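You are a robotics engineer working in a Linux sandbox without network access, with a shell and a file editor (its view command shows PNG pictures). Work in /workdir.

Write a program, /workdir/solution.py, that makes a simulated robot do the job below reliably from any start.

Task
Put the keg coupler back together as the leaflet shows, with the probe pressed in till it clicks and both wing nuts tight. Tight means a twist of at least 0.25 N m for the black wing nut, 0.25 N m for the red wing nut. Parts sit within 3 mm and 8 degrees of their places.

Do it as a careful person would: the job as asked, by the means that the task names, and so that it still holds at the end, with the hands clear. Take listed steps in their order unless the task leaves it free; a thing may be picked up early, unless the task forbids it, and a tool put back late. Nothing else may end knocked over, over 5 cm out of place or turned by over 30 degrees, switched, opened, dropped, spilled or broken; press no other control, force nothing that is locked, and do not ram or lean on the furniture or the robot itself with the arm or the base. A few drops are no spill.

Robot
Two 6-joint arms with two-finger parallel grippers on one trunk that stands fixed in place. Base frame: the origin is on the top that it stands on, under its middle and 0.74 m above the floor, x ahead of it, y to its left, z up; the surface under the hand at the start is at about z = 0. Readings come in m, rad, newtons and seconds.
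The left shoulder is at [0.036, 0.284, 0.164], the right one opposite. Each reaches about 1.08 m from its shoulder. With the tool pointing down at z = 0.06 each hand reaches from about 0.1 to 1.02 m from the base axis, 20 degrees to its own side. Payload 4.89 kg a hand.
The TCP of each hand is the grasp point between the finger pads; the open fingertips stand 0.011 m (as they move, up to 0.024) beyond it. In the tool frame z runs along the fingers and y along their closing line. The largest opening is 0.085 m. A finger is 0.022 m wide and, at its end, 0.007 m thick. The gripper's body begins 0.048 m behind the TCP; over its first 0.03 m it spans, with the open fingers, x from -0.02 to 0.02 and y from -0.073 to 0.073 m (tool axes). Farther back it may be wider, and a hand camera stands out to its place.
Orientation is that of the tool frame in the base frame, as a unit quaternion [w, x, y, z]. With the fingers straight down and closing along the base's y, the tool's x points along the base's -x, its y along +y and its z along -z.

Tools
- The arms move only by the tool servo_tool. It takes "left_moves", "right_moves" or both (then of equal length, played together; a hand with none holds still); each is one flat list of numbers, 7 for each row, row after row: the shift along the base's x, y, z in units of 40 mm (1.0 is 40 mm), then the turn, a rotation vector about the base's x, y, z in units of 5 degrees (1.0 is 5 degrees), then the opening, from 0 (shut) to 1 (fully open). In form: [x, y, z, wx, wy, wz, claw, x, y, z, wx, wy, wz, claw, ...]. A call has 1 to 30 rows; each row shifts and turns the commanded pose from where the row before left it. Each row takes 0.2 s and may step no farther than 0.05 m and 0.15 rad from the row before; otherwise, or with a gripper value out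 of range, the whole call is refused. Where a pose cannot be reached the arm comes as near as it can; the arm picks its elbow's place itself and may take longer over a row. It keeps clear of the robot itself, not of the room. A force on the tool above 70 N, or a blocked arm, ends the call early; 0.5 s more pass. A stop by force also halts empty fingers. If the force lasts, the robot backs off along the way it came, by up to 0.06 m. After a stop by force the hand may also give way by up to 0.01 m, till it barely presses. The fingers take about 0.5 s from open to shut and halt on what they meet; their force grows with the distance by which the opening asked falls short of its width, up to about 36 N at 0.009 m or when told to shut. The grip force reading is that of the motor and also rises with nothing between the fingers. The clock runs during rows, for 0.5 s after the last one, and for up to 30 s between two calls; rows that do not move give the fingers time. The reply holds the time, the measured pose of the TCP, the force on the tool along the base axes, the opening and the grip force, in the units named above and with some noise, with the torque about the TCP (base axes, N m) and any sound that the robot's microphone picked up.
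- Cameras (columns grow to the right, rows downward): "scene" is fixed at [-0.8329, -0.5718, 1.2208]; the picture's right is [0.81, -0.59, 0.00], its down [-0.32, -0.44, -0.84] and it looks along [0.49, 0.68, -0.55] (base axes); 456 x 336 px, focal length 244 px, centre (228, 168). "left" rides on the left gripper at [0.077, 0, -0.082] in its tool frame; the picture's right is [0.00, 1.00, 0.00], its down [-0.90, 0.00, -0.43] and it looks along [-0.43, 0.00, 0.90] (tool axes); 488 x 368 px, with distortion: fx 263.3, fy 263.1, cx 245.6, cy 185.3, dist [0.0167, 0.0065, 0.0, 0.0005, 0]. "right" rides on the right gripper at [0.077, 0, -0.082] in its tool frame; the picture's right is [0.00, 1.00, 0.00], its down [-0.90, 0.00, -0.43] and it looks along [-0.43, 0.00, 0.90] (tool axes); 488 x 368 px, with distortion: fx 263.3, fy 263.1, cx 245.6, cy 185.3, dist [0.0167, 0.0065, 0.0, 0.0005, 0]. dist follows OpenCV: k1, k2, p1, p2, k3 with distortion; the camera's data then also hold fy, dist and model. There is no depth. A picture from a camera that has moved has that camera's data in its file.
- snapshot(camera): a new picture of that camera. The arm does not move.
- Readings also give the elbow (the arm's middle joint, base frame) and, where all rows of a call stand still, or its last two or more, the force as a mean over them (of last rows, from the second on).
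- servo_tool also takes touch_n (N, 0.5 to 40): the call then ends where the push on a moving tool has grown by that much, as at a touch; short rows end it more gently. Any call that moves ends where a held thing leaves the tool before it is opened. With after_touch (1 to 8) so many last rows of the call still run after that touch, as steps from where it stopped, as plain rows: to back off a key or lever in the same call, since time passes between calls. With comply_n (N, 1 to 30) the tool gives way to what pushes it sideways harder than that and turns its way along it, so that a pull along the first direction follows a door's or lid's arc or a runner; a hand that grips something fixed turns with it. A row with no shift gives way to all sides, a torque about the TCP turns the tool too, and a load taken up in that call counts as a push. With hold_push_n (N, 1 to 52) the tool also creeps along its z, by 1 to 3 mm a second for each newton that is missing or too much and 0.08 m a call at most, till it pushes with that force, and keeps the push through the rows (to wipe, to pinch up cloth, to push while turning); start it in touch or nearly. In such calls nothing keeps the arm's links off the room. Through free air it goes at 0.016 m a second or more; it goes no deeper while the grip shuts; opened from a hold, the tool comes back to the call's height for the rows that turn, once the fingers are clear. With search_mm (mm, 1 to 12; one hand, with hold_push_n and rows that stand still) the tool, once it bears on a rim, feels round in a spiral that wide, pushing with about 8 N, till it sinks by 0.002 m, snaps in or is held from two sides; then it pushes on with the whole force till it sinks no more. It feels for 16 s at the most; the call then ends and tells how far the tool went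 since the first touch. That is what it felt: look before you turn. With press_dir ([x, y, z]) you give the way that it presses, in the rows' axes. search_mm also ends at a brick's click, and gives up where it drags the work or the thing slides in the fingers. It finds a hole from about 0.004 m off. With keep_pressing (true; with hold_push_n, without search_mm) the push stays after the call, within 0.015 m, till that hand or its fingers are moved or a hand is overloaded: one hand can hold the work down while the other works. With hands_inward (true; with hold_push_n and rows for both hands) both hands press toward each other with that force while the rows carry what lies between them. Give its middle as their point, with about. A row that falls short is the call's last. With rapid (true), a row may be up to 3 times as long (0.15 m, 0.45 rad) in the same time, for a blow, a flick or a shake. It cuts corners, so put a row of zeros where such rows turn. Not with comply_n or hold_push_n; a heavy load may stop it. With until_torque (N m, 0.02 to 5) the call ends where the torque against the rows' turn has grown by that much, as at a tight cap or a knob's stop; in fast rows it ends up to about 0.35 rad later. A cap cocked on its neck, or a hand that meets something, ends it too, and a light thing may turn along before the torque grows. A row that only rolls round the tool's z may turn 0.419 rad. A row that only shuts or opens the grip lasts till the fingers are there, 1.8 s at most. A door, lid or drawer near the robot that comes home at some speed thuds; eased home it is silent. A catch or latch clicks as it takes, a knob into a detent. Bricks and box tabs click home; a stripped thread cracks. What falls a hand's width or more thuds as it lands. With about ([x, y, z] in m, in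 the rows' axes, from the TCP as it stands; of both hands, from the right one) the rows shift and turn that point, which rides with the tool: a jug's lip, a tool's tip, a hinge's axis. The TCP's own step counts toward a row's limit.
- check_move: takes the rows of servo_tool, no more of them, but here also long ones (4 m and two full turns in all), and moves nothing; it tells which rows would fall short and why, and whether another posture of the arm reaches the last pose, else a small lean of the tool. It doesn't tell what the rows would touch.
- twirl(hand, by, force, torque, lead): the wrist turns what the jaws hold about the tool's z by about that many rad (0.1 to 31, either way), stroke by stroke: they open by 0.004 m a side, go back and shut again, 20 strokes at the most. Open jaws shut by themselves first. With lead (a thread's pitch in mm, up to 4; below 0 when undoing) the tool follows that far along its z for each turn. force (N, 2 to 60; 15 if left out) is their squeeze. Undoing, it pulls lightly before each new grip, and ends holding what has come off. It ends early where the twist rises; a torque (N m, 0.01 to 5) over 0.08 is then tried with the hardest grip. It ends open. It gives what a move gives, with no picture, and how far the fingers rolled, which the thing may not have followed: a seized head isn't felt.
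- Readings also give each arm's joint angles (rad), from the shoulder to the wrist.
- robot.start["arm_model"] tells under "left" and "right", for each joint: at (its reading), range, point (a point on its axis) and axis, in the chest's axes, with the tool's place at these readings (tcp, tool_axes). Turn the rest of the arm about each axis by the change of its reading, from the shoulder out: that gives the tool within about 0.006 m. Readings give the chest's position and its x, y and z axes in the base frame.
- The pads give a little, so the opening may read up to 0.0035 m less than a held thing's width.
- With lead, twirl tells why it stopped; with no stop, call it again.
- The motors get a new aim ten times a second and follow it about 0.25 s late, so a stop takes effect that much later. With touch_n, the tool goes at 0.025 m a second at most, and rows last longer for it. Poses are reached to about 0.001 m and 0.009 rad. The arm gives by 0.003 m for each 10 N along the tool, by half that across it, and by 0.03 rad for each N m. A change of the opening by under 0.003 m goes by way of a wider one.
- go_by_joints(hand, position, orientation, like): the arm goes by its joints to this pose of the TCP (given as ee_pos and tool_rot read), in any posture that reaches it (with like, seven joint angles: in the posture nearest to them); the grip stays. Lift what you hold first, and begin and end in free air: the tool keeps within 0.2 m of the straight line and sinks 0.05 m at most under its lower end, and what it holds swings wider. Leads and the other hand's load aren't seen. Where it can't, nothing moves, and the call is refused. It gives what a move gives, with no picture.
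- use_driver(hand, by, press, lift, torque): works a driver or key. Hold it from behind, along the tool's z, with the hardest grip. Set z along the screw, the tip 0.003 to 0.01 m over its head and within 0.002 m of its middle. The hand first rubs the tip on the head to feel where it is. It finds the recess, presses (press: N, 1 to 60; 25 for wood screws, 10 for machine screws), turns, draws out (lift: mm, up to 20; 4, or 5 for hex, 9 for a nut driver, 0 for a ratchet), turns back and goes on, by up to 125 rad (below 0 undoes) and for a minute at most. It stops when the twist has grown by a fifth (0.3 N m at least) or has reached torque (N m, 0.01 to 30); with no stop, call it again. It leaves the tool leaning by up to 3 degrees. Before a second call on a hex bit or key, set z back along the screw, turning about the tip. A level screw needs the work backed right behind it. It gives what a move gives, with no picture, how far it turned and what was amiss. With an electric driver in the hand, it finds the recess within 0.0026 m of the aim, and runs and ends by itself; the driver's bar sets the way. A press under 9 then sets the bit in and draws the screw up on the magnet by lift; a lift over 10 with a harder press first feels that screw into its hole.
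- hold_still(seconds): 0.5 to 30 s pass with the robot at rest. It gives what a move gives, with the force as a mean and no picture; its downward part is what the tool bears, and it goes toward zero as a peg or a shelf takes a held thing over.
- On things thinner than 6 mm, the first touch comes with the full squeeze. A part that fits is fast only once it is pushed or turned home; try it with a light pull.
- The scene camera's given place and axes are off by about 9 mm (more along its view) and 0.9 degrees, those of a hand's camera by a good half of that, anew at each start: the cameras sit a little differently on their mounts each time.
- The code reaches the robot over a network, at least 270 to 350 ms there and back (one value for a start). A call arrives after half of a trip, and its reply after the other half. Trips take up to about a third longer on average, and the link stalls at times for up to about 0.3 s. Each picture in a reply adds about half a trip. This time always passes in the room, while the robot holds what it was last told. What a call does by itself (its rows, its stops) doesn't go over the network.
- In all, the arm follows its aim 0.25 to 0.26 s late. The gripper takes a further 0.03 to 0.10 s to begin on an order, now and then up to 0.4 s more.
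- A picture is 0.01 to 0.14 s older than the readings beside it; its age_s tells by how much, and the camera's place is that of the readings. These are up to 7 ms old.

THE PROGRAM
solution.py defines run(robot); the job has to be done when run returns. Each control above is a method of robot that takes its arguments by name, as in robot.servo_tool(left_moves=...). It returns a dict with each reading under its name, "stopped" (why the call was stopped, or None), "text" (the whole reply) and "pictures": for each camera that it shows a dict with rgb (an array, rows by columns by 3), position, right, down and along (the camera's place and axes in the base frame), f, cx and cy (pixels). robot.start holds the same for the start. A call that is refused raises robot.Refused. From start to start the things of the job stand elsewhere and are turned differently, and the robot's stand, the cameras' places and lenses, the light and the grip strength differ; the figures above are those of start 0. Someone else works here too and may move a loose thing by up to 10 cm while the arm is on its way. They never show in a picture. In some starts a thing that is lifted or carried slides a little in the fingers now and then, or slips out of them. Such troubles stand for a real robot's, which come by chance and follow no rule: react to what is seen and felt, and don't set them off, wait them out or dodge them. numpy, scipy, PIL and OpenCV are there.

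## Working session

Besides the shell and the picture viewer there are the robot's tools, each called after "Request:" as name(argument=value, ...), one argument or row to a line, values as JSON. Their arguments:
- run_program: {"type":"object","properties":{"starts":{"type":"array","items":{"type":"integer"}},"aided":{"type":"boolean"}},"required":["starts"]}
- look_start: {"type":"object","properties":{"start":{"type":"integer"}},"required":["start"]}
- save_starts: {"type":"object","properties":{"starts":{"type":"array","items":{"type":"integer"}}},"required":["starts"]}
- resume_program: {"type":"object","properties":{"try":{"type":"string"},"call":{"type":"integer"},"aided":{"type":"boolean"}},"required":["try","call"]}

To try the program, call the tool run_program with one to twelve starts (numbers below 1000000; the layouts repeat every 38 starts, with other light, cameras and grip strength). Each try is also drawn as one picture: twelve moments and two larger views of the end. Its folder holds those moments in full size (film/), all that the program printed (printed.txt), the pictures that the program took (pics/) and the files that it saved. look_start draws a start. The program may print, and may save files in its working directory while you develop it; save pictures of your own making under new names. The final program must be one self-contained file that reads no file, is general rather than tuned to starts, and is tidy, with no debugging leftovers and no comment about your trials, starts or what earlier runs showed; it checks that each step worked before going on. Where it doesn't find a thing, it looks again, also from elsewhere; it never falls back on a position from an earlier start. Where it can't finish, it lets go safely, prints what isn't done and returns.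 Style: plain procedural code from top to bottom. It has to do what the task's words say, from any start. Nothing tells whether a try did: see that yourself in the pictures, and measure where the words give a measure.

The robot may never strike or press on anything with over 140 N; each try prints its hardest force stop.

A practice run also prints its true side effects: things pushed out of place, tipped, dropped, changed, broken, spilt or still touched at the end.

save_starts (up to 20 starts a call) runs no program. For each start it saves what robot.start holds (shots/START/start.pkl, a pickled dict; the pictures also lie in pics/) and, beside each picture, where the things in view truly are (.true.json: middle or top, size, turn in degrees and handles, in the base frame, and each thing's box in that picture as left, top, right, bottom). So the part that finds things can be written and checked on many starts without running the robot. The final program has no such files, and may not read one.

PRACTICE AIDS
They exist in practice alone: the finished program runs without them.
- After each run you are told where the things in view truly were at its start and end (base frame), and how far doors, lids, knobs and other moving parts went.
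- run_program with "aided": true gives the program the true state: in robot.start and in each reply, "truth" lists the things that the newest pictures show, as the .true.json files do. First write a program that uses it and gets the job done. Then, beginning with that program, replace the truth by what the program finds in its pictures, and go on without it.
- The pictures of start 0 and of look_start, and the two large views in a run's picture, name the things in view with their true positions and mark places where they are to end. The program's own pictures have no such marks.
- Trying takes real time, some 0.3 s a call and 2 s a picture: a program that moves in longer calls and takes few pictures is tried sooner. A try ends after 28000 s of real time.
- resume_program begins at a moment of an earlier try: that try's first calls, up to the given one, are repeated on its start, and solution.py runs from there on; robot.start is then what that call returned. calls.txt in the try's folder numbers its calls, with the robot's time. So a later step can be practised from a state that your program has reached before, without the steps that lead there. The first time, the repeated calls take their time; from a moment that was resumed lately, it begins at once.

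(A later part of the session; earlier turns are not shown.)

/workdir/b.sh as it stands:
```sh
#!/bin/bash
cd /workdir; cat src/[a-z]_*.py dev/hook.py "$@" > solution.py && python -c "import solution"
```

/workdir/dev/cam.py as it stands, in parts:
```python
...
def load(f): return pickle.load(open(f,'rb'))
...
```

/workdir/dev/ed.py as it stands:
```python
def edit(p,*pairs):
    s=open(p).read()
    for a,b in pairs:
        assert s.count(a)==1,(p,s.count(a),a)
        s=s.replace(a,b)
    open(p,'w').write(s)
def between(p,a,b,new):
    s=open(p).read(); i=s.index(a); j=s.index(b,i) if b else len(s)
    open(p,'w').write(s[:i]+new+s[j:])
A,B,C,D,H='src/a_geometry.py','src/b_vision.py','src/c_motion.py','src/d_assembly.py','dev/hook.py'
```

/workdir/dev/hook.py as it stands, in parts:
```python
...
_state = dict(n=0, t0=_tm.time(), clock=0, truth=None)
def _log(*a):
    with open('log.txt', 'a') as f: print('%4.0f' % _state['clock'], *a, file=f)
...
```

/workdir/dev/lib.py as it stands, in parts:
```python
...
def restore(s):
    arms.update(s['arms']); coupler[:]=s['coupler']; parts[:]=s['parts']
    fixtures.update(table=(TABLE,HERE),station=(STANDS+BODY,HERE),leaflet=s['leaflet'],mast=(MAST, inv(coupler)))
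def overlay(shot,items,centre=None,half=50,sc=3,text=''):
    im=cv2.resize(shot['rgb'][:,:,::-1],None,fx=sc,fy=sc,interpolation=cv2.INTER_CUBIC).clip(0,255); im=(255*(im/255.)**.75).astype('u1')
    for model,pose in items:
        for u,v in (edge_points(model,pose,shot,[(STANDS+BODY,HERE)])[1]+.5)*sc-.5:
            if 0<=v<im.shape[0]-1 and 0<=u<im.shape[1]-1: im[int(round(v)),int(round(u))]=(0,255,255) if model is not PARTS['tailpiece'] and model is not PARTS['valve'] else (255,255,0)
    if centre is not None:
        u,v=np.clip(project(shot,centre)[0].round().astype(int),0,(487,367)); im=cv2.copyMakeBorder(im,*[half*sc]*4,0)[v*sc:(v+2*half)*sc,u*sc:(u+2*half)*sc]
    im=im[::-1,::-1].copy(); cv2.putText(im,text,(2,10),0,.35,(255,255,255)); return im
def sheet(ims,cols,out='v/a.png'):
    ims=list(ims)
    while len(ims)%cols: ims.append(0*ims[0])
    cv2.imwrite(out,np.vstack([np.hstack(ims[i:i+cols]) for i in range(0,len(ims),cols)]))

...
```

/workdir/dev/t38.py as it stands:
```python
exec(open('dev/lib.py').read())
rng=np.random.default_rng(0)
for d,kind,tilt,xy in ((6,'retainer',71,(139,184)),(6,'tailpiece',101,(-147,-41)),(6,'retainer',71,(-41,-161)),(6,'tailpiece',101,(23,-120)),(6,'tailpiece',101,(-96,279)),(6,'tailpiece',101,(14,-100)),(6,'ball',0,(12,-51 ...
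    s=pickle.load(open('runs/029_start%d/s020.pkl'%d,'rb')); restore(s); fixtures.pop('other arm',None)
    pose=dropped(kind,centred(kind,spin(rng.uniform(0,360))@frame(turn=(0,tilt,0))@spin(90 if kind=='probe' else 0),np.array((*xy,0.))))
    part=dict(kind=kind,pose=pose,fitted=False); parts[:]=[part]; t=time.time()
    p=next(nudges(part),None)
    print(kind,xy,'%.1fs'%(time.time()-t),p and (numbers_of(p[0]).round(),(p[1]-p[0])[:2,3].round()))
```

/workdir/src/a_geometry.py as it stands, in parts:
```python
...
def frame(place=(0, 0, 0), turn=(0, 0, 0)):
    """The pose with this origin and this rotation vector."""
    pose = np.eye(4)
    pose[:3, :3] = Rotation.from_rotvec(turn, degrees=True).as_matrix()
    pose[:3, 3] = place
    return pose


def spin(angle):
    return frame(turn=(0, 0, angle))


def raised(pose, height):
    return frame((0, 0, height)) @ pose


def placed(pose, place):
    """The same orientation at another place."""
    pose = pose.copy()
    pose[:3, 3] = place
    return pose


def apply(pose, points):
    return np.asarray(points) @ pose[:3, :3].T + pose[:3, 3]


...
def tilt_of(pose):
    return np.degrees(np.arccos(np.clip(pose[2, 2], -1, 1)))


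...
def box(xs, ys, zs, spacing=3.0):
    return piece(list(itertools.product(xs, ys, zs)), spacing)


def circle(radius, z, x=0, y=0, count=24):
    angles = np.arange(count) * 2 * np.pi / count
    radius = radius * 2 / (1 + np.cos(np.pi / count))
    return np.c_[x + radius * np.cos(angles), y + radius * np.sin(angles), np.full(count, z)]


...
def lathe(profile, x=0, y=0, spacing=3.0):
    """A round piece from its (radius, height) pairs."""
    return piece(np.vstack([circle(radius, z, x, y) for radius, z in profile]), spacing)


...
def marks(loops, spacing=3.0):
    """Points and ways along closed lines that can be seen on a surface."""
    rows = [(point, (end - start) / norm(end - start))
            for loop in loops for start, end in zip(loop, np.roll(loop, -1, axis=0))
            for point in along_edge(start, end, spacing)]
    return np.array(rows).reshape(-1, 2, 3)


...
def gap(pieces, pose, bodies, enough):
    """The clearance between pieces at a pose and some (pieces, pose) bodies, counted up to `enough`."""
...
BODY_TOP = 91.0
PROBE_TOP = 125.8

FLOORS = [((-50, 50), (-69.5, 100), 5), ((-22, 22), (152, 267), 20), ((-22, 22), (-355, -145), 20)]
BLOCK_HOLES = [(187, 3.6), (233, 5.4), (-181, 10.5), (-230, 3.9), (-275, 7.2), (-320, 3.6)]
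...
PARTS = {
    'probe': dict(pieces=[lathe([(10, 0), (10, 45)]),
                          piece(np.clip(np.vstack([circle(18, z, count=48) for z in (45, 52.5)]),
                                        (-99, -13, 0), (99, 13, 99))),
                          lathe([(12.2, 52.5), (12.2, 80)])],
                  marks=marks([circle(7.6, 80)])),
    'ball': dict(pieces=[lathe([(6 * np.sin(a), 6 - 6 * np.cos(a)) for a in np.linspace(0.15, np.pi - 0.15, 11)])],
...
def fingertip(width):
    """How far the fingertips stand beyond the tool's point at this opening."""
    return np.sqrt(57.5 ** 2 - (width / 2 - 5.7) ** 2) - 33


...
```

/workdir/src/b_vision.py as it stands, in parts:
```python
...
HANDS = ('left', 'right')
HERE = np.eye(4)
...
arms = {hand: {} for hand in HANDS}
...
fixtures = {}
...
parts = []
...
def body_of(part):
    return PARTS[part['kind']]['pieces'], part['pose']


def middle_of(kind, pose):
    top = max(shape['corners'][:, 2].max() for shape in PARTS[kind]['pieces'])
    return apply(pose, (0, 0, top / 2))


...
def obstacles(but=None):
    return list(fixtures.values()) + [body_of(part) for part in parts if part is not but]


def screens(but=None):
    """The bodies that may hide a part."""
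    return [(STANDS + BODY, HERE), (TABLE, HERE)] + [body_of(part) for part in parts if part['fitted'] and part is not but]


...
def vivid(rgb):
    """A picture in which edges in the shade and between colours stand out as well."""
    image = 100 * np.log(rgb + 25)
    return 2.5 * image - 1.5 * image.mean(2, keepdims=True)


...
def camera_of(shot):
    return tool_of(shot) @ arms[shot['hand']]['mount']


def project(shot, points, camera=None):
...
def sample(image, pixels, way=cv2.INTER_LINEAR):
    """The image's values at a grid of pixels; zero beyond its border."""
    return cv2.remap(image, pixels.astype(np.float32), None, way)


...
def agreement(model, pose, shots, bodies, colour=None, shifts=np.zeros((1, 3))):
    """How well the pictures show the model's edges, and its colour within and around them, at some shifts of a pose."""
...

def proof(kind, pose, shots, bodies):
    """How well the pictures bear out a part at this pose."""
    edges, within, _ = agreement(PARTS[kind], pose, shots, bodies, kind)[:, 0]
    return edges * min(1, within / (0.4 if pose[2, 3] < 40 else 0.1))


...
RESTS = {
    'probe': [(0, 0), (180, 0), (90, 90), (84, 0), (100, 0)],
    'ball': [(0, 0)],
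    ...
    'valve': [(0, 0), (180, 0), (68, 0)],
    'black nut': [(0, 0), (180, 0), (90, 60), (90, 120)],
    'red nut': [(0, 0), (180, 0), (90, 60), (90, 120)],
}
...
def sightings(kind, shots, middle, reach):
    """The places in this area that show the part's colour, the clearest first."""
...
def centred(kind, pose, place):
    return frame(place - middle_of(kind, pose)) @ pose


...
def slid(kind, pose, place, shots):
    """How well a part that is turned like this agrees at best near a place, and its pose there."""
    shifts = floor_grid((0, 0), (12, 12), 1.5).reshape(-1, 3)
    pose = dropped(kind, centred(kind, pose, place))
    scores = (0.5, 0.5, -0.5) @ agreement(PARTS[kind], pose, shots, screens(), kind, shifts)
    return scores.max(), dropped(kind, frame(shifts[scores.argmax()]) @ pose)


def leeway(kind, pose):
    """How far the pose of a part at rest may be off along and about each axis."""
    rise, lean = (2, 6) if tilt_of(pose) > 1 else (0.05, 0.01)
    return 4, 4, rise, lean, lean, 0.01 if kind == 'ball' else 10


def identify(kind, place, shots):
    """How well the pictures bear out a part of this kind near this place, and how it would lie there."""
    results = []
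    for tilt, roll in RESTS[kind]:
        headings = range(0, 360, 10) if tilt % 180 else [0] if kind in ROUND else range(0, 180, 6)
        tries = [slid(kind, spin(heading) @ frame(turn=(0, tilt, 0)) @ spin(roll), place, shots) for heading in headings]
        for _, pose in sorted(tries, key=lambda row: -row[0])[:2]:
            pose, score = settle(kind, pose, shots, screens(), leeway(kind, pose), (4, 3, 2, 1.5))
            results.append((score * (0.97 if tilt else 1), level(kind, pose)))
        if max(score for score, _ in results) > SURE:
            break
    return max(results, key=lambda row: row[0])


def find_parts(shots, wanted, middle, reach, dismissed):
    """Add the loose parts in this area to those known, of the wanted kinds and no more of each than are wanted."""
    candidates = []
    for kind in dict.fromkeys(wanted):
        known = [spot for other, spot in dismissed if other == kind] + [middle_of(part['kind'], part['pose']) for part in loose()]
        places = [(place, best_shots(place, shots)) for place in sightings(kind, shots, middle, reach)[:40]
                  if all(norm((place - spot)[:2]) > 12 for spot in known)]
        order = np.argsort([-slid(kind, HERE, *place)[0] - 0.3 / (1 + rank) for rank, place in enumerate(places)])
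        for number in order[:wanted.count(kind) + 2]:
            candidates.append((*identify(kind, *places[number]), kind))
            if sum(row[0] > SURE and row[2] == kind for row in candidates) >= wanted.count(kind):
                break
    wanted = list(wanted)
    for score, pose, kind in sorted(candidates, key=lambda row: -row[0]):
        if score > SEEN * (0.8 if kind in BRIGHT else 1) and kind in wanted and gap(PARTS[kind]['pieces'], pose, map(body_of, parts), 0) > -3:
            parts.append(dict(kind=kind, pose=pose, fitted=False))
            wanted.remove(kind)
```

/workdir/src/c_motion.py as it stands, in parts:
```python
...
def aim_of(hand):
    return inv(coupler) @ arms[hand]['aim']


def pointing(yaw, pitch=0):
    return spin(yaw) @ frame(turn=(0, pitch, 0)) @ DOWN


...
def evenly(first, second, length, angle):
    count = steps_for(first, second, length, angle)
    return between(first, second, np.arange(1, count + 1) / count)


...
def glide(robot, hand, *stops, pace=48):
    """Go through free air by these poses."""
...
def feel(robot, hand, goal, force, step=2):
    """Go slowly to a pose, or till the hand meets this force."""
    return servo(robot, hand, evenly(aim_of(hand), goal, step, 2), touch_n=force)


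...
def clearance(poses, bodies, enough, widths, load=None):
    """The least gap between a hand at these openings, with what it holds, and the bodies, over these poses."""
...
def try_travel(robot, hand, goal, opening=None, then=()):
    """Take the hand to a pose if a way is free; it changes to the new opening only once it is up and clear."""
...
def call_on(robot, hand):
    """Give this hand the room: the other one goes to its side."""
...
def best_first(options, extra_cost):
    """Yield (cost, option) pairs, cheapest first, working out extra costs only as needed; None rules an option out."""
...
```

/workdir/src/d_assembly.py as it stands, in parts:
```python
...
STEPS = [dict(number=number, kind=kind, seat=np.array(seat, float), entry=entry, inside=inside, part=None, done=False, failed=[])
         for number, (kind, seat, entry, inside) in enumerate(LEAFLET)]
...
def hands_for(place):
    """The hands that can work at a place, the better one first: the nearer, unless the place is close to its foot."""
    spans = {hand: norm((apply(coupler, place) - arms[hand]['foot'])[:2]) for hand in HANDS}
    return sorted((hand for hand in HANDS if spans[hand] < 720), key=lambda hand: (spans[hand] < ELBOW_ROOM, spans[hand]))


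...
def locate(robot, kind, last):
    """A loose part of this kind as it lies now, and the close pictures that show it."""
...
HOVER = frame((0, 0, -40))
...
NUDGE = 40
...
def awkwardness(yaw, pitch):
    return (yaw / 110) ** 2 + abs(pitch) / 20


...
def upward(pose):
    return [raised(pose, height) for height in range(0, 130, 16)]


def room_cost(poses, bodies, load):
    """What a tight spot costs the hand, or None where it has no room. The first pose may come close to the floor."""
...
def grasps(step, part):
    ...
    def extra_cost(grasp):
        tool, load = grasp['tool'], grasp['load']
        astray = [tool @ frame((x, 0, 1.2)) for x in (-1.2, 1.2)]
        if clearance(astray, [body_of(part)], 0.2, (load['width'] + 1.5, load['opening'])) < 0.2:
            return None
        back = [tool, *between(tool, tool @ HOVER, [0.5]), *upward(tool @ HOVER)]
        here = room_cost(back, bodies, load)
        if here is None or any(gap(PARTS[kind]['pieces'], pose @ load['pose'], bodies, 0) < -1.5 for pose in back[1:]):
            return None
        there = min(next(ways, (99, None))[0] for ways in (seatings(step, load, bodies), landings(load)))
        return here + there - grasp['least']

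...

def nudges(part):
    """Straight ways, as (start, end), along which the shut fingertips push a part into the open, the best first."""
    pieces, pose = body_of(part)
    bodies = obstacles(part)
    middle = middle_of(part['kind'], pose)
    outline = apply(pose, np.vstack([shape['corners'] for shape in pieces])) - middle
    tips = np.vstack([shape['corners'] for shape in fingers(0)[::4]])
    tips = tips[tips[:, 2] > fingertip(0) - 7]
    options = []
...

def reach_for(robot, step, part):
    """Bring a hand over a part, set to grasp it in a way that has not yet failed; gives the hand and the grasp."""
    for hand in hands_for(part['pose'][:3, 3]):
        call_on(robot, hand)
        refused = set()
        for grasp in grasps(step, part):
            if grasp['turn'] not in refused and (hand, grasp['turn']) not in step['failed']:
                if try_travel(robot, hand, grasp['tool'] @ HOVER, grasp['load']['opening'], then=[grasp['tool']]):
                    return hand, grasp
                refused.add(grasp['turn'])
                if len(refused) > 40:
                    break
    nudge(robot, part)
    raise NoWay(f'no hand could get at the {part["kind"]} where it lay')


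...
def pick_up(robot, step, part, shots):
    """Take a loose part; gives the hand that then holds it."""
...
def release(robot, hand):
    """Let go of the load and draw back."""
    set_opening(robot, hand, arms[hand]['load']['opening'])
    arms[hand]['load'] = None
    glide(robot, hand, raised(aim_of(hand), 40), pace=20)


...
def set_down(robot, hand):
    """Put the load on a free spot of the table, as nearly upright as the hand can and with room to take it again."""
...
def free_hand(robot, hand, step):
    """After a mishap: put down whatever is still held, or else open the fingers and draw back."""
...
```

```bash
cd /workdir && cat > /tmp/e1.py <<'E'
exec(open('dev/ed.py').read())
between(D,"def nudges(part):","def reach_for(",'''def approach(tool):
    """Poses on the hand's way to a pose and back: along its fingers, and straight up from there."""
    return [tool, *between(tool, tool @ HOVER, [0.5]), *upward(tool @ HOVER)]


def nudges(part):
    """Straight ways, as (start, end), along which the shut fingertips push a part into the open, the best first."""
    pieces, pose = body_of(part)
    bodies = obstacles(part)
    walls = [body for name, body in fixtures.items() if name != 'table']
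    middle = middle_of(part['kind'], pose)
    outline = apply(pose, np.vstack([shape['corners'] for shape in pieces])) - middle
    tips = box((-11, 11), (-11, 11), (fingertip(0) - 6, fingertip(0)))['corners']
    options = []
    for heading in range(0, 360, 20):
        way, across, _ = spin(heading)[:3, :3].T
        moved = [frame(length * way + (0, 0, 2.5)) @ pose for length in range(5, NUDGE + 1, 5)]
        if all(gap(pieces, there, bodies, 0) > -1 for there in moved):
            x, y, _ = apply(coupler, moved[-1][:3, 3])
            cost = np.hypot(x - 280, abs(y) - 180) / 25 - gap(pieces, moved[-1], walls, 40) / 8
            for yaw, pitch in itertools.product(range(-165, 166, 15), (0, -15, 15, -30, 30, 45)):
                turned = apply(pointing(yaw, pitch), tips)
                low = turned[turned[:, 2] < turned[:, 2].min() + 9]
                back = (low @ way).max() - (outline @ way).min() + 4
                for side in (0, -9, 9):
                    place = middle - back * way + (side - low.mean(0) @ across) * across
                    start = placed(pointing(yaw, pitch), place + (0, 0, outline[:, 2].min() + 2.5 - low[:, 2].min()))
                    options.append((cost + awkwardness(yaw, pitch) / 2 + abs(side) / 4, (start, frame(NUDGE * way) @ start)))

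    def extra_cost(push):
        if clearance(approach(push[0]), [body_of(part)], 1, (0,)) < 1 or clearance(evenly(*push, 8, 8), bodies, 1.5, (0,)) < 1.5:
            return None
        costs = [room_cost(approach(tool), bodies, dict(width=0, opening=0)) for tool in push]
        return None if None in costs else sum(costs)

    return (push for _, push in best_first(options, extra_cost))


def nudge(robot, part):
    """Push a part that cannot be grasped a little way into the open."""
    for hand in hands_for(part['pose'][:3, 3]):
        call_on(robot, hand)
        for start, end in itertools.islice(nudges(part), 200):
            if try_travel(robot, hand, start @ HOVER, 0, then=[start, end]):
                if not feel(robot, hand, start, 4, step=4)['stopped']:
                    feel(robot, hand, end, 5, step=3)
                    part['pose'] = frame((aim_of(hand) - start)[:3, 3] * (1, 1, 0)) @ part['pose']
                    glide(robot, hand, between(aim_of(hand), start, [0.15])[0], pace=5)
                glide(robot, hand, aim_of(hand) @ HOVER, pace=15)
                return


''')
edit(D,("        back = [tool, *between(tool, tool @ HOVER, [0.5]), *upward(tool @ HOVER)]\n","        back = approach(tool)\n"))
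edit(B,("'black nut': [(0, 0), (180, 0), (90, 60), (90, 120)],\n    'red nut': [(0, 0), (180, 0), (90, 60), (90, 120)],",
"'black nut': [(0, 0), (180, 0), (162, 90), (90, 60), (90, 120)],\n    'red nut': [(0, 0), (180, 0), (162, 90), (90, 60), (90, 120)],"))
E
python /tmp/e1.py; timeout 400 python dev/t38.py; cat > dev/x1.py <<'E'

# ---- practice: lay parts into awkward rests first, and force one nudge
_CAP = 2900
def _tumble(robot, kind, pitch):
    global PITCHES
    step = next(s for s in STEPS if s['kind'] == kind)
    part, shots = locate(robot, kind, np.zeros(3))
    keep, PITCHES = PITCHES, (-28,)
    try: hand = pick_up(robot, step, part, shots)
    finally: PITCHES = keep
    side = 1 if hand == 'left' else -1
    for x, y, yaw in itertools.product((360, 330, 390), (200, 260, 150), (90, 70)):
        goal = placed(pointing(side * yaw, pitch), apply(inv(coupler), (x, side * y, 105 if kind != 'probe' else 125)))
        low = raised(goal, -30 if kind != 'probe' else -50)
        if clearance([low, goal], obstacles(), 3, (40,), arms[hand]['load']) >= 3 and try_travel(robot, hand, raised(goal, 70), then=[low]):
            glide(robot, hand, low, pace=15); step['last'] = low[:3, 3]
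            release(robot, hand); glide(robot, hand, raised(aim_of(hand), 70)); _log('TUMBLED', kind, low[:3, 3].round())
            return
    set_down(robot, hand)
_assemble = assemble
_grasps = grasps
def grasps(step, part):
    if step['number'] == 3 and not _state.get('nudged'): return iter(())
    return _grasps(step, part)
_nudge = nudge
def nudge(robot, part):
    _state['nudged'] = 1; _nudge(robot, part)
def assemble(robot):
    for kind, pitch in (('probe', 20), ('retainer', 95), ('valve', 95), ('red nut', 95)):
        try: _tumble(robot, kind, pitch)
        except Mishap as e:
            _log('tumble failed', kind, e)
            for hand in HANDS:
                with suppress(Mishap): free_hand(robot, hand, STEPS[0])
    _assemble(robot)
E
./b.sh dev/x1.py
```

```text
retainer (139, 184) 4.7s (array([141., 210.,  29.,   0., -15.,   0.]), array([ -7., -39.]))
tailpiece (-147, -41) 0.9s (array([-163.,  -10.,   29.,    0.,   15.,    0.]), array([ 20., -35.]))
retainer (-41, -161) 2.2s (array([ -46., -134.,   27.,    0.,   -0.,    0.]), array([  7., -39.]))
tailpiece (23, -120) 1.5s (array([ -11., -127.,   27.,   45.,    0.,  -90.]), array([40.,  0.]))
tailpiece (-96, 279) 0.6s (array([-115.,  312.,   27.,    0.,   -0.,    0.]), array([ 20., -35.]))
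tailpiece (14, -100) 11.4s (array([ 43., -97.,  27.,  39.,  23., -60.]), array([-31., -26.]))
ball (12, -51) 12.5s None
valve (21, -88) 7.7s None
valve (-197, -97) 2.6s (array([-231., -111.,   29.,   14.,   -4.,   75.]), array([38., 14.]))
tailpiece (147, 313) 1.0s (array([171., 305.,  29., -15., -26., -30.]), array([-38.,  14.]))
probe (49, -265) 1.5s (array([  39., -321.,   27.,    0.,   -0.,    0.]), array([ 7., 39.]))
retainer (43, 234) 1.0s (array([ 38., 260.,  27.,   0.,  -0.,   0.]), array([  7., -39.]))
```

Request:
run_program(
  starts=[9,11,2,10,13,15,16,12],
  aided=true,
)

```text
start 9: the program ran to its end; ended at 2912 s after 1118 calls; force stops 0; side effects: none; picture: runs/030_start9/film.png
truly, at the start (base frame, m): coupler probe middle [0.404, -0.31, 0.04], turned 140.0 degrees; black wing nut middle [0.307, 0.129, 0.012], turned -77.0 degrees; leaflet middle [0.48, 0.083, 0.133], turned -98.0 degrees; spirit level middle [0.75, 0.05, 0.046], turned 90.0 degrees
truly, at the end (base frame, m): check ball middle [0.181, -0.257, 0.006], turned 167.0 degrees; ball retainer middle [0.3, 0.2, 0.008], turned 45.0 degrees; brass tailpiece middle [0.276, -0.03, 0.018], turned 8.0 degrees; gas check valve middle [0.301, 0.28, 0.011], turned 104.0 degrees; brass tailpiece middle [0.139, 0.009, 0.018], turned 80.0 degrees; coupler probe middle [0.383, -0.191, 0.013], turned -2.0 degrees; black wing nut middle [0.307, 0.129, 0.012], turned -77.0 degrees; red wing nut middle [0.14, -0.119, 0.012], turned -180.0 degrees; leaflet middle [0.48, 0.083, 0.133], turned -98.0 degrees
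the probe is nowhere to be seen
the probe is nowhere to be seen
CAP

start 11: the program ran to its end; ended at 2901 s after 1101 calls; force stops 0; side effects: none; picture: runs/030_start11/film.png
truly, at the start (base frame, m): ball retainer middle [0.321, -0.164, 0.008], turned -81.0 degrees; gas check valve middle [0.348, 0.199, 0.011], turned 95.0 degrees; coupler probe middle [0.068, -0.099, 0.04], turned 68.0 degrees; black wing nut middle [0.382, -0.119, 0.012], turned 129.0 degrees; red wing nut middle [0.13, 0.103, 0.012], turned -141.0 degrees; leaflet middle [0.552, 0.086, 0.133], turned -93.0 degrees
truly, at the end (base frame, m): ball retainer middle [0.323, -0.224, 0.008], turned -81.0 degrees; brass tailpiece middle [0.264, -0.318, 0.018], turned -117.0 degrees; brass tailpiece middle [0.298, 0.23, 0.018], turned 125.0 degrees; coupler probe middle [0.377, -0.129, 0.016], turned -133.0 degrees; black wing nut middle [0.397, -0.108, 0.012], turned 135.0 degrees; red wing nut middle [0.141, 0.121, 0.012], turned -14.0 degrees; leaflet middle [0.552, 0.086, 0.133], turned -93.0 degrees
the probe is nowhere to be seen
the probe is nowhere to be seen
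CAP

start 2: the program ran to its end; ended at 1886 s after 889 calls; force stops 0; side effects: none; picture: runs/030_start2/film.png
truly, at the start (base frame, m): brass tailpiece middle [0.379, -0.41, 0.018], turned -21.0 degrees; coupler probe middle [0.354, -0.237, 0.04], turned 28.0 degrees; red wing nut middle [0.433, -0.045, 0.012], turned -167.0 degrees; leaflet middle [0.603, -0.074, 0.133], turned -87.0 degrees
truly, at the end (base frame, m): brass tailpiece middle [0.315, -0.058, 0.145], turned -16.0 degrees; brass tailpiece middle [0.315, 0.012, 0.101], turned -45.0 degrees; coupler probe middle [0.315, -0.059, 0.086], turned -93.0 degrees; black wing nut middle [0.315, -0.059, 0.129], turned -33.0 degrees; red wing nut middle [0.315, 0.012, 0.085], turned 99.0 degrees; leaflet middle [0.604, -0.074, 0.133], turned -87.0 degrees
no hand could get at the tailpiece where it lay
The coupler is back together.

start 10: the program ran to its end; ended at 2903 s after 1142 calls; force stops 0; side effects: none; picture: runs/030_start10/film.png
truly, at the start (base frame, m): black wing nut middle [0.4, -0.147, 0.012], turned -43.0 degrees; leaflet middle [0.588, 0.015, 0.133], turned -95.0 degrees; spirit level middle [0.85, 0.0, 0.046], turned 90.0 degrees
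truly, at the end (base frame, m): check ball middle [0.265, -0.229, 0.006], turned -34.0 degrees; ball retainer middle [0.257, -0.143, 0.008], turned -65.0 degrees; brass tailpiece middle [0.229, -0.162, 0.018], turned -34.0 degrees; brass tailpiece middle [0.139, -0.092, 0.018], turned -35.0 degrees; coupler probe middle [0.352, -0.188, 0.016], turned -41.0 degrees; black wing nut middle [0.4, -0.147, 0.012], turned -43.0 degrees; leaflet middle [0.588, 0.015, 0.133], turned -95.0 degrees
the probe is nowhere to be seen
the probe is nowhere to be seen
CAP

start 13: the program ran to its end; ended at 2904 s after 1106 calls; force stops 0; side effects: none; picture: runs/030_start13/film.png
truly, at the start (base frame, m): brass tailpiece middle [0.392, -0.355, 0.018], turned -136.0 degrees; brass tailpiece middle [0.252, -0.085, 0.018], turned 7.0 degrees; coupler probe middle [0.242, -0.322, 0.04], turned -88.0 degrees; black wing nut middle [0.056, -0.129, 0.012], turned 25.0 degrees; red wing nut middle [0.318, 0.265, 0.012], turned -176.0 degrees; leaflet middle [0.559, -0.18, 0.133], turned -99.0 degrees
truly, at the end (base frame, m): check ball middle [0.185, -0.221, 0.006], turned 49.0 degrees; ball retainer middle [0.14, -0.12, 0.008], turned 148.0 degrees; brass tailpiece middle [0.392, -0.355, 0.018], turned -136.0 degrees; gas check valve middle [0.18, -0.04, 0.011], turned -114.0 degrees; brass tailpiece middle [0.252, -0.085, 0.018], turned 7.0 degrees; coupler probe middle [0.36, -0.188, 0.016], turned -138.0 degrees; black wing nut middle [0.056, -0.129, 0.012], turned 25.0 degrees; red wing nut middle [0.3, 0.28, 0.012], turned -166.0 degrees; leaflet middle [0.559, -0.18, 0.133], turned -99.0 degrees
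the probe is nowhere to be seen
the probe is nowhere to be seen
CAP

start 15: the program ran to its end; ended at 2908 s after 1117 calls; force stops 0; side effects: none; picture: runs/030_start15/film.png
truly, at the start (base frame, m): check ball middle [0.4, -0.219, 0.006], turned -108.0 degrees; brass tailpiece middle [0.195, -0.243, 0.018], turned 79.0 degrees; brass tailpiece middle [0.288, 0.23, 0.018], turned -95.0 degrees; black wing nut middle [0.139, -0.125, 0.012], turned -56.0 degrees; red wing nut middle [0.378, -0.165, 0.012], turned -8.0 degrees; leaflet middle [0.576, -0.031, 0.133], turned -94.0 degrees; spirit level middle [0.85, -0.05, 0.046], turned 90.0 degrees
truly, at the end (base frame, m): check ball middle [0.464, -0.138, 0.006], turned -59.0 degrees; brass tailpiece middle [0.195, -0.243, 0.018], turned 79.0 degrees; brass tailpiece middle [0.288, 0.23, 0.018], turned -95.0 degrees; coupler probe middle [0.412, -0.264, 0.013], turned 5.0 degrees; black wing nut middle [0.139, -0.125, 0.012], turned -56.0 degrees; red wing nut middle [0.291, -0.16, 0.012], turned -11.0 degrees; leaflet middle [0.576, -0.031, 0.133], turned -94.0 degrees
the probe is nowhere to be seen
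the probe is nowhere to be seen
the probe has to be taken in another grip
no hand could get at the probe where it lay
no hand could get at the probe where it lay
CAP

start 16: the program ran to its end; ended at 2920 s after 1111 calls; force stops 0; side effects: none; picture: runs/030_start16/film.png
truly, at the start (base frame, m): red wing nut middle [0.439, 0.106, 0.012], turned -115.0 degrees; leaflet middle [0.615, 0.1, 0.133], turned -91.0 degrees; spirit level middle [0.85, 0.1, 0.046], turned 90.0 degrees
truly, at the end (base frame, m): check ball middle [0.122, 0.105, 0.006], turned 134.0 degrees; ball retainer middle [0.379, -0.079, 0.008], turned 155.0 degrees; brass tailpiece middle [0.27, -0.293, 0.018], turned -104.0 degrees; gas check valve middle [0.177, 0.12, 0.011], turned 148.0 degrees; coupler probe middle [0.448, -0.185, 0.016], turned 42.0 degrees; black wing nut middle [0.216, -0.048, 0.012], turned 69.0 degrees; red wing nut middle [0.434, 0.033, 0.012], turned -10.0 degrees; leaflet middle [0.615, 0.1, 0.133], turned -91.0 degrees
the probe is nowhere to be seen
the probe is nowhere to be seen
CAP

start 12: the program ran to its end; ended at 1570 s after 765 calls; force stops 0; side effects: none; picture: runs/030_start12/film.png
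truly, at the start (base frame, m): leaflet middle [0.478, 0.102, 0.133], turned -85.0 degrees; spirit level middle [0.75, 0.05, 0.046], turned 90.0 degrees
truly, at the end (base frame, m): brass tailpiece middle [0.214, 0.112, 0.101], turned 110.0 degrees; brass tailpiece middle [0.215, 0.042, 0.145], turned 155.0 degrees; coupler probe middle [0.215, 0.04, 0.086], turned 87.0 degrees; black wing nut middle [0.215, 0.041, 0.129], turned 158.0 degrees; red wing nut middle [0.215, 0.112, 0.085], turned 100.0 degrees; leaflet middle [0.478, 0.102, 0.133], turned -85.0 degrees
no hand could get at the tailpiece where it lay
the tailpiece has to be taken in another grip
The coupler is back together.
```

```bash
cd /workdir; for s in 9 11 2 10 13 15 16 12; do echo "$s: $(grep -E 'TUMBLED|tumble failed' runs/030_start$s/log.txt | cut -c6-60 | tr '\n' ';')"; done; grep -A40 "TUMBLED red" runs/030_start15/log.txt | cut -c1-140 | head -24; cat > dev/t39.py <<'E'
exec(open('dev/lib.py').read())
ims=[]
for st in (9,11,10,13,15,16):
    fs=sorted(glob.glob('runs/030_start%d/s???.pkl'%st)); k=0
    for f in fs[18:]:
        s=pickle.load(open(f,'rb')); t=[t for t in s['truth'] or [] if t['name']=='coupler probe']
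        if not t or t[0]['tilt']<40: continue
        restore(s); c=apply(inv(coupler),np.array(t[0]['centre'])*1000); uv=project(s,c)[0]; d=norm(camera_of(s)[:3,3]-c)
        if d<335 and abs(uv-(244,200)).max()<130:
            s['rgb']=s['rgb'].astype('f'); s['vivid']=vivid(s['rgb'])
            ims.append(overlay(s,[],c,half=48,sc=3,text='%d s%d d%d T%d Y%d z%d'%(st,s['n'],d,t[0]['tilt'],t[0]['yaw'],c[2]))); k+=1
            if k==2: break
sheet(ims,4)
E
python dev/t39.py
```

```text
9: TUMBLED probe [ 145. -240.   75.];
11: TUMBLED probe [  95. -240.   75.];tumble failed retainer the retainer is no longer where ;
2: TUMBLED probe [  45. -140.   75.];
10: TUMBLED probe [  45. -190.   75.];tumble failed retainer no hand could get at the retaine;
13: TUMBLED probe [  45. -140.   75.];
15: TUMBLED probe [  45. -200.   75.];tumble failed red nut no hand could get at the red nut ;
16: TUMBLED probe [  45. -290.   75.];tumble failed red nut the left hand stopped: stopped in;
12: TUMBLED probe [ 145. -240.   75.];
```

View /workdir/v/a.png

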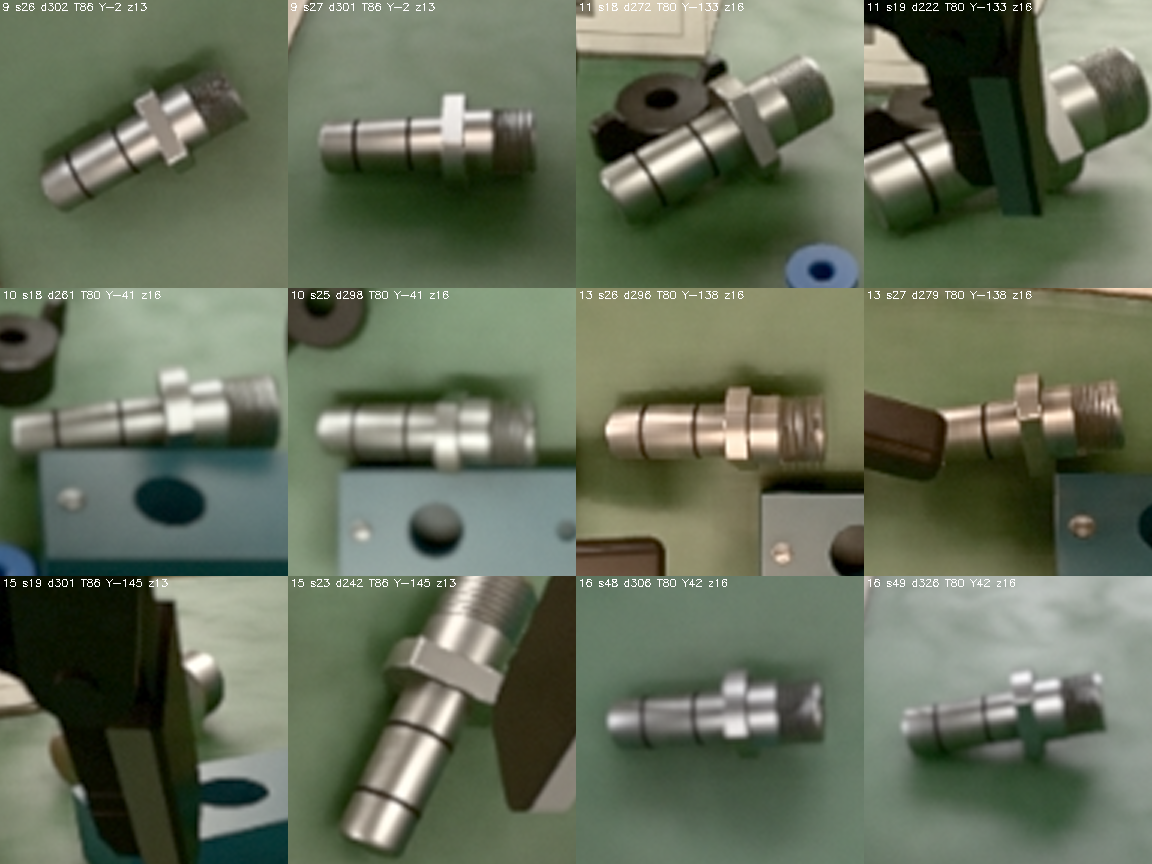

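```bash
cd /workdir && cat > dev/t40.py <<'E'
exec(open('dev/lib.py').read())
def load(st,n):
    s=pickle.load(open('runs/030_start%d/s%03d.pkl'%(st,n),'rb')); s['rgb']=s['rgb'].astype('f'); s['vivid']=vivid(s['rgb']); return s
def pairs(st,most=3):
    fs=sorted(glob.glob('runs/030_start%d/s???.pkl'%st)); out=[]; prev=None
    for f in fs[18:]:
        s=pickle.load(open(f,'rb')); t=[t for t in s['truth'] or [] if t['name']=='coupler probe']
        if not t or t[0]['tilt']<40 or s['by'][1]!='look_round': prev=None; continue
        restore(s); c=apply(inv(coupler),np.array(t[0]['centre'])*1000); uv=project(s,c)[0]
        ok=abs(uv-(244,200)).max()<150
        if ok and prev==s['n']-1: out.append((prev,s['n'],c,t[0]['tilt'])); prev=None
        else: prev=s['n'] if ok else None
        if len(out)==most: break
    return out
if __name__=='__main__':
  P={st:pairs(st) for st in (9,11,10,13,15,16)}; pickle.dump(P,open('dev/probe_pairs.pkl','wb')); ims=[]
  for st in P:
    for a,b,c,T in P[st][:2]:
        S=[load(st,a),load(st,b)]; restore(S[1]); parts[:]=[]
        sp=sightings('probe',S,c[:2],(120,120)); near=[(k,round(norm((p-c)[:2])),round(p[2])) for k,p in enumerate(sp) if norm((p-c)[:2])<45]
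        t=time.time(); sc,pose=identify('probe',c,S)
        print(st,a,b,'T',T,len(sp),near,'at truth: %.2f'%sc,(middle_of('probe',pose)-c).round(),round(tilt_of(pose)),agreement(PARTS['probe'],pose,S,screens(),'probe')[:,0].round(2),'%ds'%(time.time()-t))
        ims.append(overlay(S[0],[(PARTS['probe'],pose)],c,half=48,sc=3,text='%d %d'%(st,a)))
  sheet(ims,4)
E
python dev/t40.py
```

```text
9 26 27 T 86 9 [(0, 13, 14), (1, 25, 14), (3, 13, 68)] at truth: 0.37 [ 0. -1. -1.] 87 [0.39 0.64 0.07] 3s
9 40 41 T 86 7 [(0, 13, 14), (1, 23, 14), (2, 10, 68), (3, 44, 68)] at truth: 0.40 [ 0. -1. -1.] 89 [0.41 0.64 0.04] 3s
11 26 27 T 80 21 [(0, 22, 14), (3, 6, 68), (4, 28, 14)] at truth: 0.41 [ 1. -1.  0.] 81 [0.43 0.45 0.22] 3s
11 28 29 T 80 17 [(1, 16, 14), (4, 22, 14), (10, 17, 68)] at truth: 0.34 [ 0. -1.  0.] 83 [0.35 0.43 0.01] 4s
10 25 26 T 80 27 [(4, 30, 14), (5, 11, 14), (16, 15, 68), (17, 35, 88), (21, 20, 68)] at truth: 0.30 [-3.  2.  5.] 94 [0.3  0.62 0.13] 5s
10 39 40 T 80 30 [(2, 30, 14), (5, 8, 14), (16, 26, 88), (21, 13, 68), (25, 21, 68)] at truth: 0.37 [ 0.  0. -0.] 83 [0.38 0.65 0.05] 4s
13 26 27 T 80 21 [(4, 18, 14), (9, 45, 88), (19, 8, 68), (20, 18, 68)] at truth: 0.44 [ 0. -1.  1.] 82 [0.46 0.53 0.  ] 4s
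13 40 41 T 80 24 [(0, 20, 14), (20, 9, 68), (21, 38, 68), (22, 42, 68), (23, 18, 68)] at truth: 0.51 [ 0. -1.  0.] 81 [0.53 0.5  0.  ] 4s
15 23 24 T 86 16 [(0, 27, 14), (1, 20, 14), (2, 10, 68), (6, 40, 68), (8, 41, 68)] at truth: 0.43 [ 1. -1. -2.] 88 [0.44 0.44 0.05] 4s
15 25 26 T 86 19 [(0, 26, 14), (1, 20, 14), (8, 10, 68), (13, 36, 68)] at truth: 0.42 [ 1. -0. -1.] 86 [0.43 0.55 0.06] 4s
16 48 49 T 80 17 [(0, 30, 14), (2, 13, 68)] at truth: 0.31 [ 7.  1. -3.] 85 [0.32 0.63 0.37] 4s
16 74 75 T 80 18 [(0, 12, 14), (1, 28, 14), (7, 11, 68), (12, 20, 68)] at truth: 0.30 [-1.  0. -0.] 83 [0.31 0.51 0.07] 3s
```

View /workdir/v/a.png

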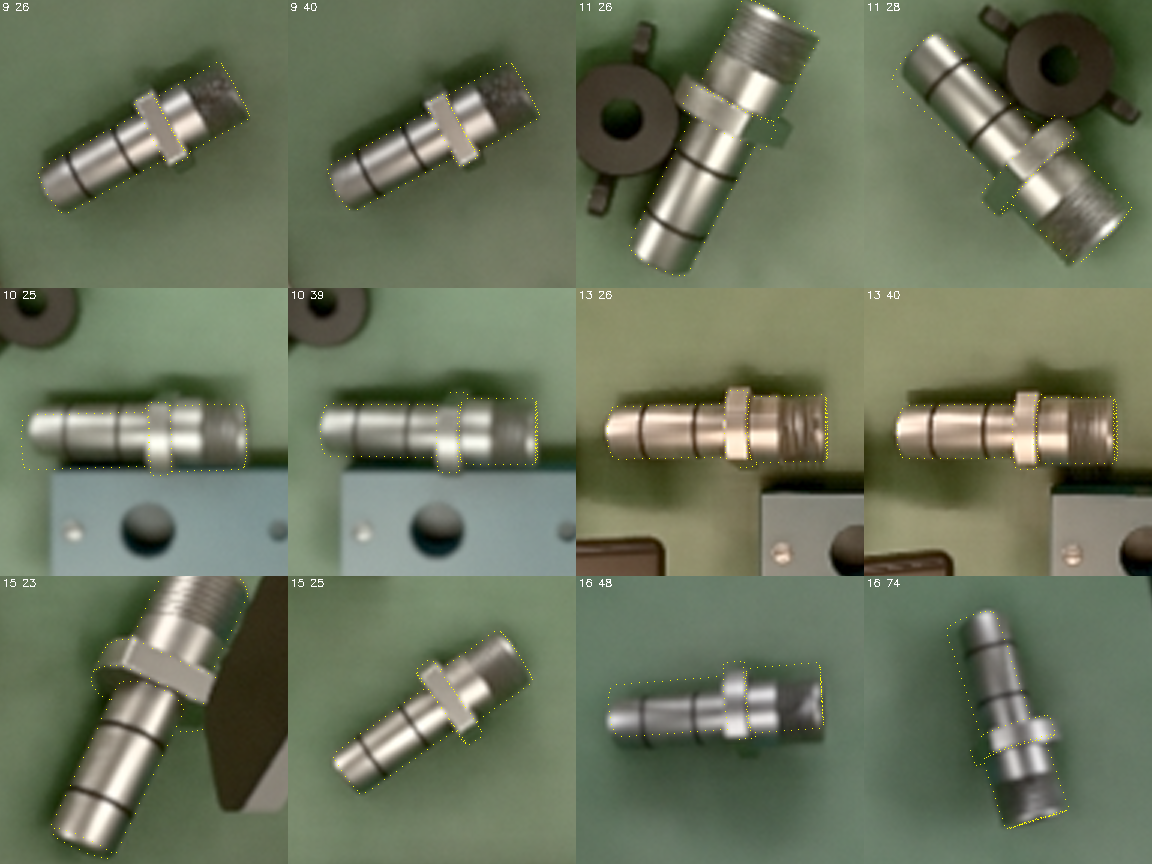

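```bash
cd /workdir && cat > dev/t41.py <<'E'
exec(open('dev/t40.py').read().split("if __name__")[0])
P=pickle.load(open('dev/probe_pairs.pkl','rb')); zs=np.arange(-4,84,0.25); acc=[]
for st,k in ((9,0),(11,0),(13,0),(13,1),(15,0),(15,1)):
    a,b,c,T=P[st][k]; S=[load(st,a),load(st,b)]; restore(S[1]); parts[:]=[]
    sc,pose=identify('probe',c,S); pose=centred('probe',pose,c)
    for s in S:
        eye=apply(inv(pose),camera_of(s)[:3,3]); d=eye[:2]/norm(eye[:2]); r=np.where(zs<45,10,12.2)
        pts=np.c_[r*d[0],r*d[1],zs]; v=np.log(sample(s['rgb'].mean(2),project(s,apply(pose,pts))[None],cv2.INTER_CUBIC)[0]+10)
        f=lambda lo,hi: zs[(zs>lo)&(zs<hi)][v[(zs>lo)&(zs<hi)].argmin()]
        g=np.gradient(v); m=(zs>57)&(zs<68)
        print(st,s['n'],f(7,20),f(26,40),zs[m][g[m].argmin()])
E
python dev/t41.py
```

```text
9 26 13.5 33.5 65.0
9 27 13.25 33.0 64.75
11 26 13.25 33.25 64.25
11 27 13.75 33.75 65.5
13 26 13.0 33.0 64.0
13 27 18.5 33.0 64.5
13 40 13.75 33.5 64.75
13 41 18.25 33.5 64.5
15 23 12.75 33.0 64.25
15 24 11.5 32.5 57.25
15 25 13.0 33.0 64.75
15 26 12.25 32.75 57.25
```

```bash
cd /workdir && cat > /tmp/e1.py <<'E'
exec(open('dev/ed.py').read())
edit(A,("'probe': dict(pieces=[lathe([(10, 0), (10, 45)]),","'probe': dict(pieces=[lathe([(8.5, 0), (10, 5), (10, 45)]),"),
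("marks=marks([circle(7.6, 80)])),","marks=marks([circle(7.6, 80), circle(12.3, 64.5)] + [circle(10.1, z) for z in (12.2, 14.2, 32.2, 34.2)])),"))
edit(B,("'probe': [(0, 0), (180, 0), (90, 90), (84, 0), (100, 0)],","'probe': [(0, 0), (180, 0), (86, 90), (80, 15), (80, -15), (101, 0)],"),
("""        tries = [slid(kind, spin(heading) @ frame(turn=(0, tilt, 0)) @ spin(roll), place, shots) for heading in headings]
""","""        shifts = (-22, 0, 22) if kind == 'probe' and tilt % 180 else (0,)
        tries = [slid(kind, spin(heading) @ frame(turn=(0, tilt, 0)) @ spin(roll), place + shift * spin(heading)[:3, 0], shots)
                 for heading in headings for shift in shifts]
"""))
E
python /tmp/e1.py; cat > dev/t42.py <<'E'
exec(open('dev/t40.py').read().split("if __name__")[0])
P=pickle.load(open('dev/probe_pairs.pkl','rb')); ims=[]
for st in P:
    for a,b,c,T in P[st][:2]:
        S=[load(st,a),load(st,b)]; restore(S[1]); parts[:]=[]
        sp=sightings('probe',S,c[:2],(120,120)); t=time.time(); out=[]
        order=np.argsort([-slid('probe',HERE,p,S)[0]-0.3/(1+r) for r,p in enumerate(sp)])
        near=[k for k,n in enumerate(order) if norm((sp[n]-c)[:2])<35]
        sc,pose=identify('probe',sp[order[near[0]]],S)
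        far=[k for k,n in enumerate(order) if norm((sp[n]-c)[:2])>50]
        print(st,a,'T',T,near,'%.2f'%sc,(middle_of('probe',pose)-c).round(),round(tilt_of(pose)),agreement(PARTS['probe'],pose,S,screens(),'probe')[:,0].round(2),'%ds'%(time.time()-t),'false',[(sp[order[k]][:2].round(),round(identify('probe',sp[order[k]],S)[0],2)) for k in far[:1]])
        ims.append(overlay(S[0],[(PARTS['probe'],pose)],c,half=48,sc=3,text='%d %d'%(st,a)))
sheet(ims,4)
E
python dev/t42.py
```

```text
9 26 T 86 [0, 1, 2] 0.34 [ 0. -0. -1.] 87 [0.35 0.61 0.07] 16s false [(array([ 288., -191.]), np.float64(0.2))]
9 40 T 86 [0, 1, 2] 0.38 [ 0. -0. -1.] 89 [0.39 0.63 0.03] 16s false [(array([ 108., -166.]), np.float64(0.07))]
11 26 T 80 [0, 4, 6] 0.41 [ 1. -0.  0.] 82 [0.42 0.51 0.23] 14s false [(array([ 232., -317.]), np.float64(0.11))]
11 28 T 80 [1, 4, 10] 0.40 [ 0. -1.  0.] 82 [0.41 0.5  0.  ] 13s false [(array([  30., -312.]), np.float64(0.21))]
10 25 T 80 [7, 8, 9, 11, 14] 0.25 [-0.  0. -0.] 83 [0.26 0.69 0.08] 13s false [(array([-36., -58.]), np.float64(0.2))]
10 39 T 80 [5, 7, 8, 12, 19] 0.30 [0. 0. 0.] 83 [0.31 0.63 0.06] 14s false [(array([-36., -58.]), np.float64(0.22))]
13 26 T 80 [10, 14, 16] 0.44 [ 0.  0. -0.] 82 [0.45 0.54 0.  ] 16s false [(array([-23., -71.]), np.float64(0.28))]
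13 40 T 80 [0, 10, 16] 0.51 [ 0. -0.  0.] 81 [0.52 0.52 0.  ] 11s false [(array([ 10., -56.]), np.float64(0.34))]
15 23 T 86 [0, 1, 4] 0.40 [ 0. -0. -0.] 86 [0.41 0.52 0.05] 13s false [(array([ 21., -71.]), np.float64(0.26))]
15 25 T 86 [0, 2, 8] 0.35 [ 1.  0. -1.] 86 [0.36 0.59 0.08] 13s false [(array([-29., -71.]), np.float64(0.18))]
16 48 T 80 [0, 2] 0.28 [ 7.  1. -4.] 84 [0.28 0.64 0.39] 15s false [(array([ 156., -188.]), np.float64(0.12))]
16 74 T 80 [0, 3, 4, 16] 0.29 [0. 0. 0.] 82 [0.3  0.55 0.04] 16s false [(array([ 181., -230.]), np.float64(0.09))]
```

```bash
cd /workdir && cat > /tmp/e1.py <<'E'
exec(open('dev/ed.py').read())
edit(A,("marks=marks([circle(7.6, 80), circle(12.3, 64.5)] + [circle(10.1, z) for z in (12.2, 14.2, 32.2, 34.2)])),","marks=marks([circle(7.6, 80), circle(12.3, 64.5)])),"),
("PROBE_TOP = 125.8\n","PROBE_TOP = 125.8\nPROBE_RINGS = (13.2, 33.2)\n"))
edit(B,("(86, 90), (80, 15), (80, -15), (101, 0)],","(86, 90), (80, 0)],"),
("def proof(kind, pose, shots, bodies):",'''def rings_seen(pose, shots):
    """How clearly the best picture shows both black rings of a probe at this pose, from 0 to 1."""
    darkness = [0]
    for shot in shots:
        eye = apply(inv(pose), camera_of(shot)[:3, 3])[:2]
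        points = [(*(10 * eye / norm(eye)), ring + offset) for ring in PROBE_RINGS for offset in (-4.5, -0.8, 0, 0.8, 4.5)]
        light = np.log(sample(shot['rgb'].mean(2), project(shot, apply(pose, points))[None]) + 10).reshape(2, 5)
        darkness.append((light[:, ::4].min(1) - light[:, 1:4].min(1)).min())
    return min(1, max(darkness) / 0.2)


def proof(kind, pose, shots, bodies):'''),
("""    return edges * min(1, within""","""    if kind == 'probe' and 60 < tilt_of(pose) < 120:
        edges += 0.3 * rings_seen(pose, shots)
    return edges * min(1, within"""),
("def leeway(kind, pose):",'''def promise(kind, place, shots):
    """A quick guess at how well a part fits near a place."""
    lying = [spin(heading) @ frame(turn=(0, 86, 0)) for heading in range(0, 180, 20) if kind == 'probe']
    return max(slid(kind, pose, place, shots)[0] for pose in [HERE] + lying)


def leeway(kind, pose):'''),
("-slid(kind, HERE, *place)[0] - 0.3","-promise(kind, *place) - 0.3"))
E
python /tmp/e1.py; sed -i "s/-slid('probe',HERE,p,S)\[0\]/-promise('probe',p,S)/; s/far\[:1\]/far[:2]/; s/(sp\[order\[k\]\]\[:2\].round(),round(identify('probe',sp\[order\[k\]\],S)\[0\],2))/'%.2f'%identify('probe',sp[order[k]],S)[0]/" dev/t42.py; python dev/t42.py
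```

```text
9 26 T 86 [0, 1, 2] 0.66 [ 0. -1. -2.] 86 [0.38 0.62 0.07] 6s false ['0.23', '0.17']
9 40 T 86 [0, 1, 2] 0.68 [ 0. -1. -2.] 87 [0.4  0.62 0.03] 6s false ['0.09', '0.08']
11 26 T 80 [0, 1, 6] 0.73 [ 0. -0. -0.] 83 [0.45 0.46 0.24] 8s false ['0.12', '0.16']
11 28 T 80 [1, 3, 5] 0.65 [ 0. -0. -0.] 83 [0.38 0.46 0.01] 7s false ['0.14', '0.24']
10 25 T 80 [4, 7, 9, 10, 13] 0.59 [-0.  1. -0.] 84 [0.31 0.71 0.08] 13s false ['0.18', '0.58']
10 39 T 80 [3, 5, 8, 9, 16] 0.63 [ 2.  1. -2.] 84 [0.35 0.6  0.03] 10s false ['0.19', '0.31']
13 26 T 80 [5, 7, 12] 0.68 [ 6.  1. -6.] 85 [0.4  0.5  0.03] 10s false ['0.38', '0.64']
13 40 T 80 [0, 7, 15] 0.73 [ 2. -0. -2.] 84 [0.45 0.49 0.  ] 8s false ['0.34', '0.30']
15 23 T 86 [0, 2, 3] 0.74 [ 1. -1. -1.] 86 [0.46 0.49 0.06] 7s false ['0.32', '0.20']
15 25 T 86 [0, 2, 5] 0.69 [ 1. -0. -1.] 86 [0.41 0.57 0.07] 10s false ['0.60', '0.60']
16 48 T 80 [0, 2] 0.60 [ 7.  1. -5.] 84 [0.32 0.6  0.39] 10s false ['0.11', '0.16']
16 74 T 80 [0, 1, 3, 5] 0.61 [0. 0. 0.] 82 [0.33 0.53 0.03] 13s false ['0.10', '0.09']
```

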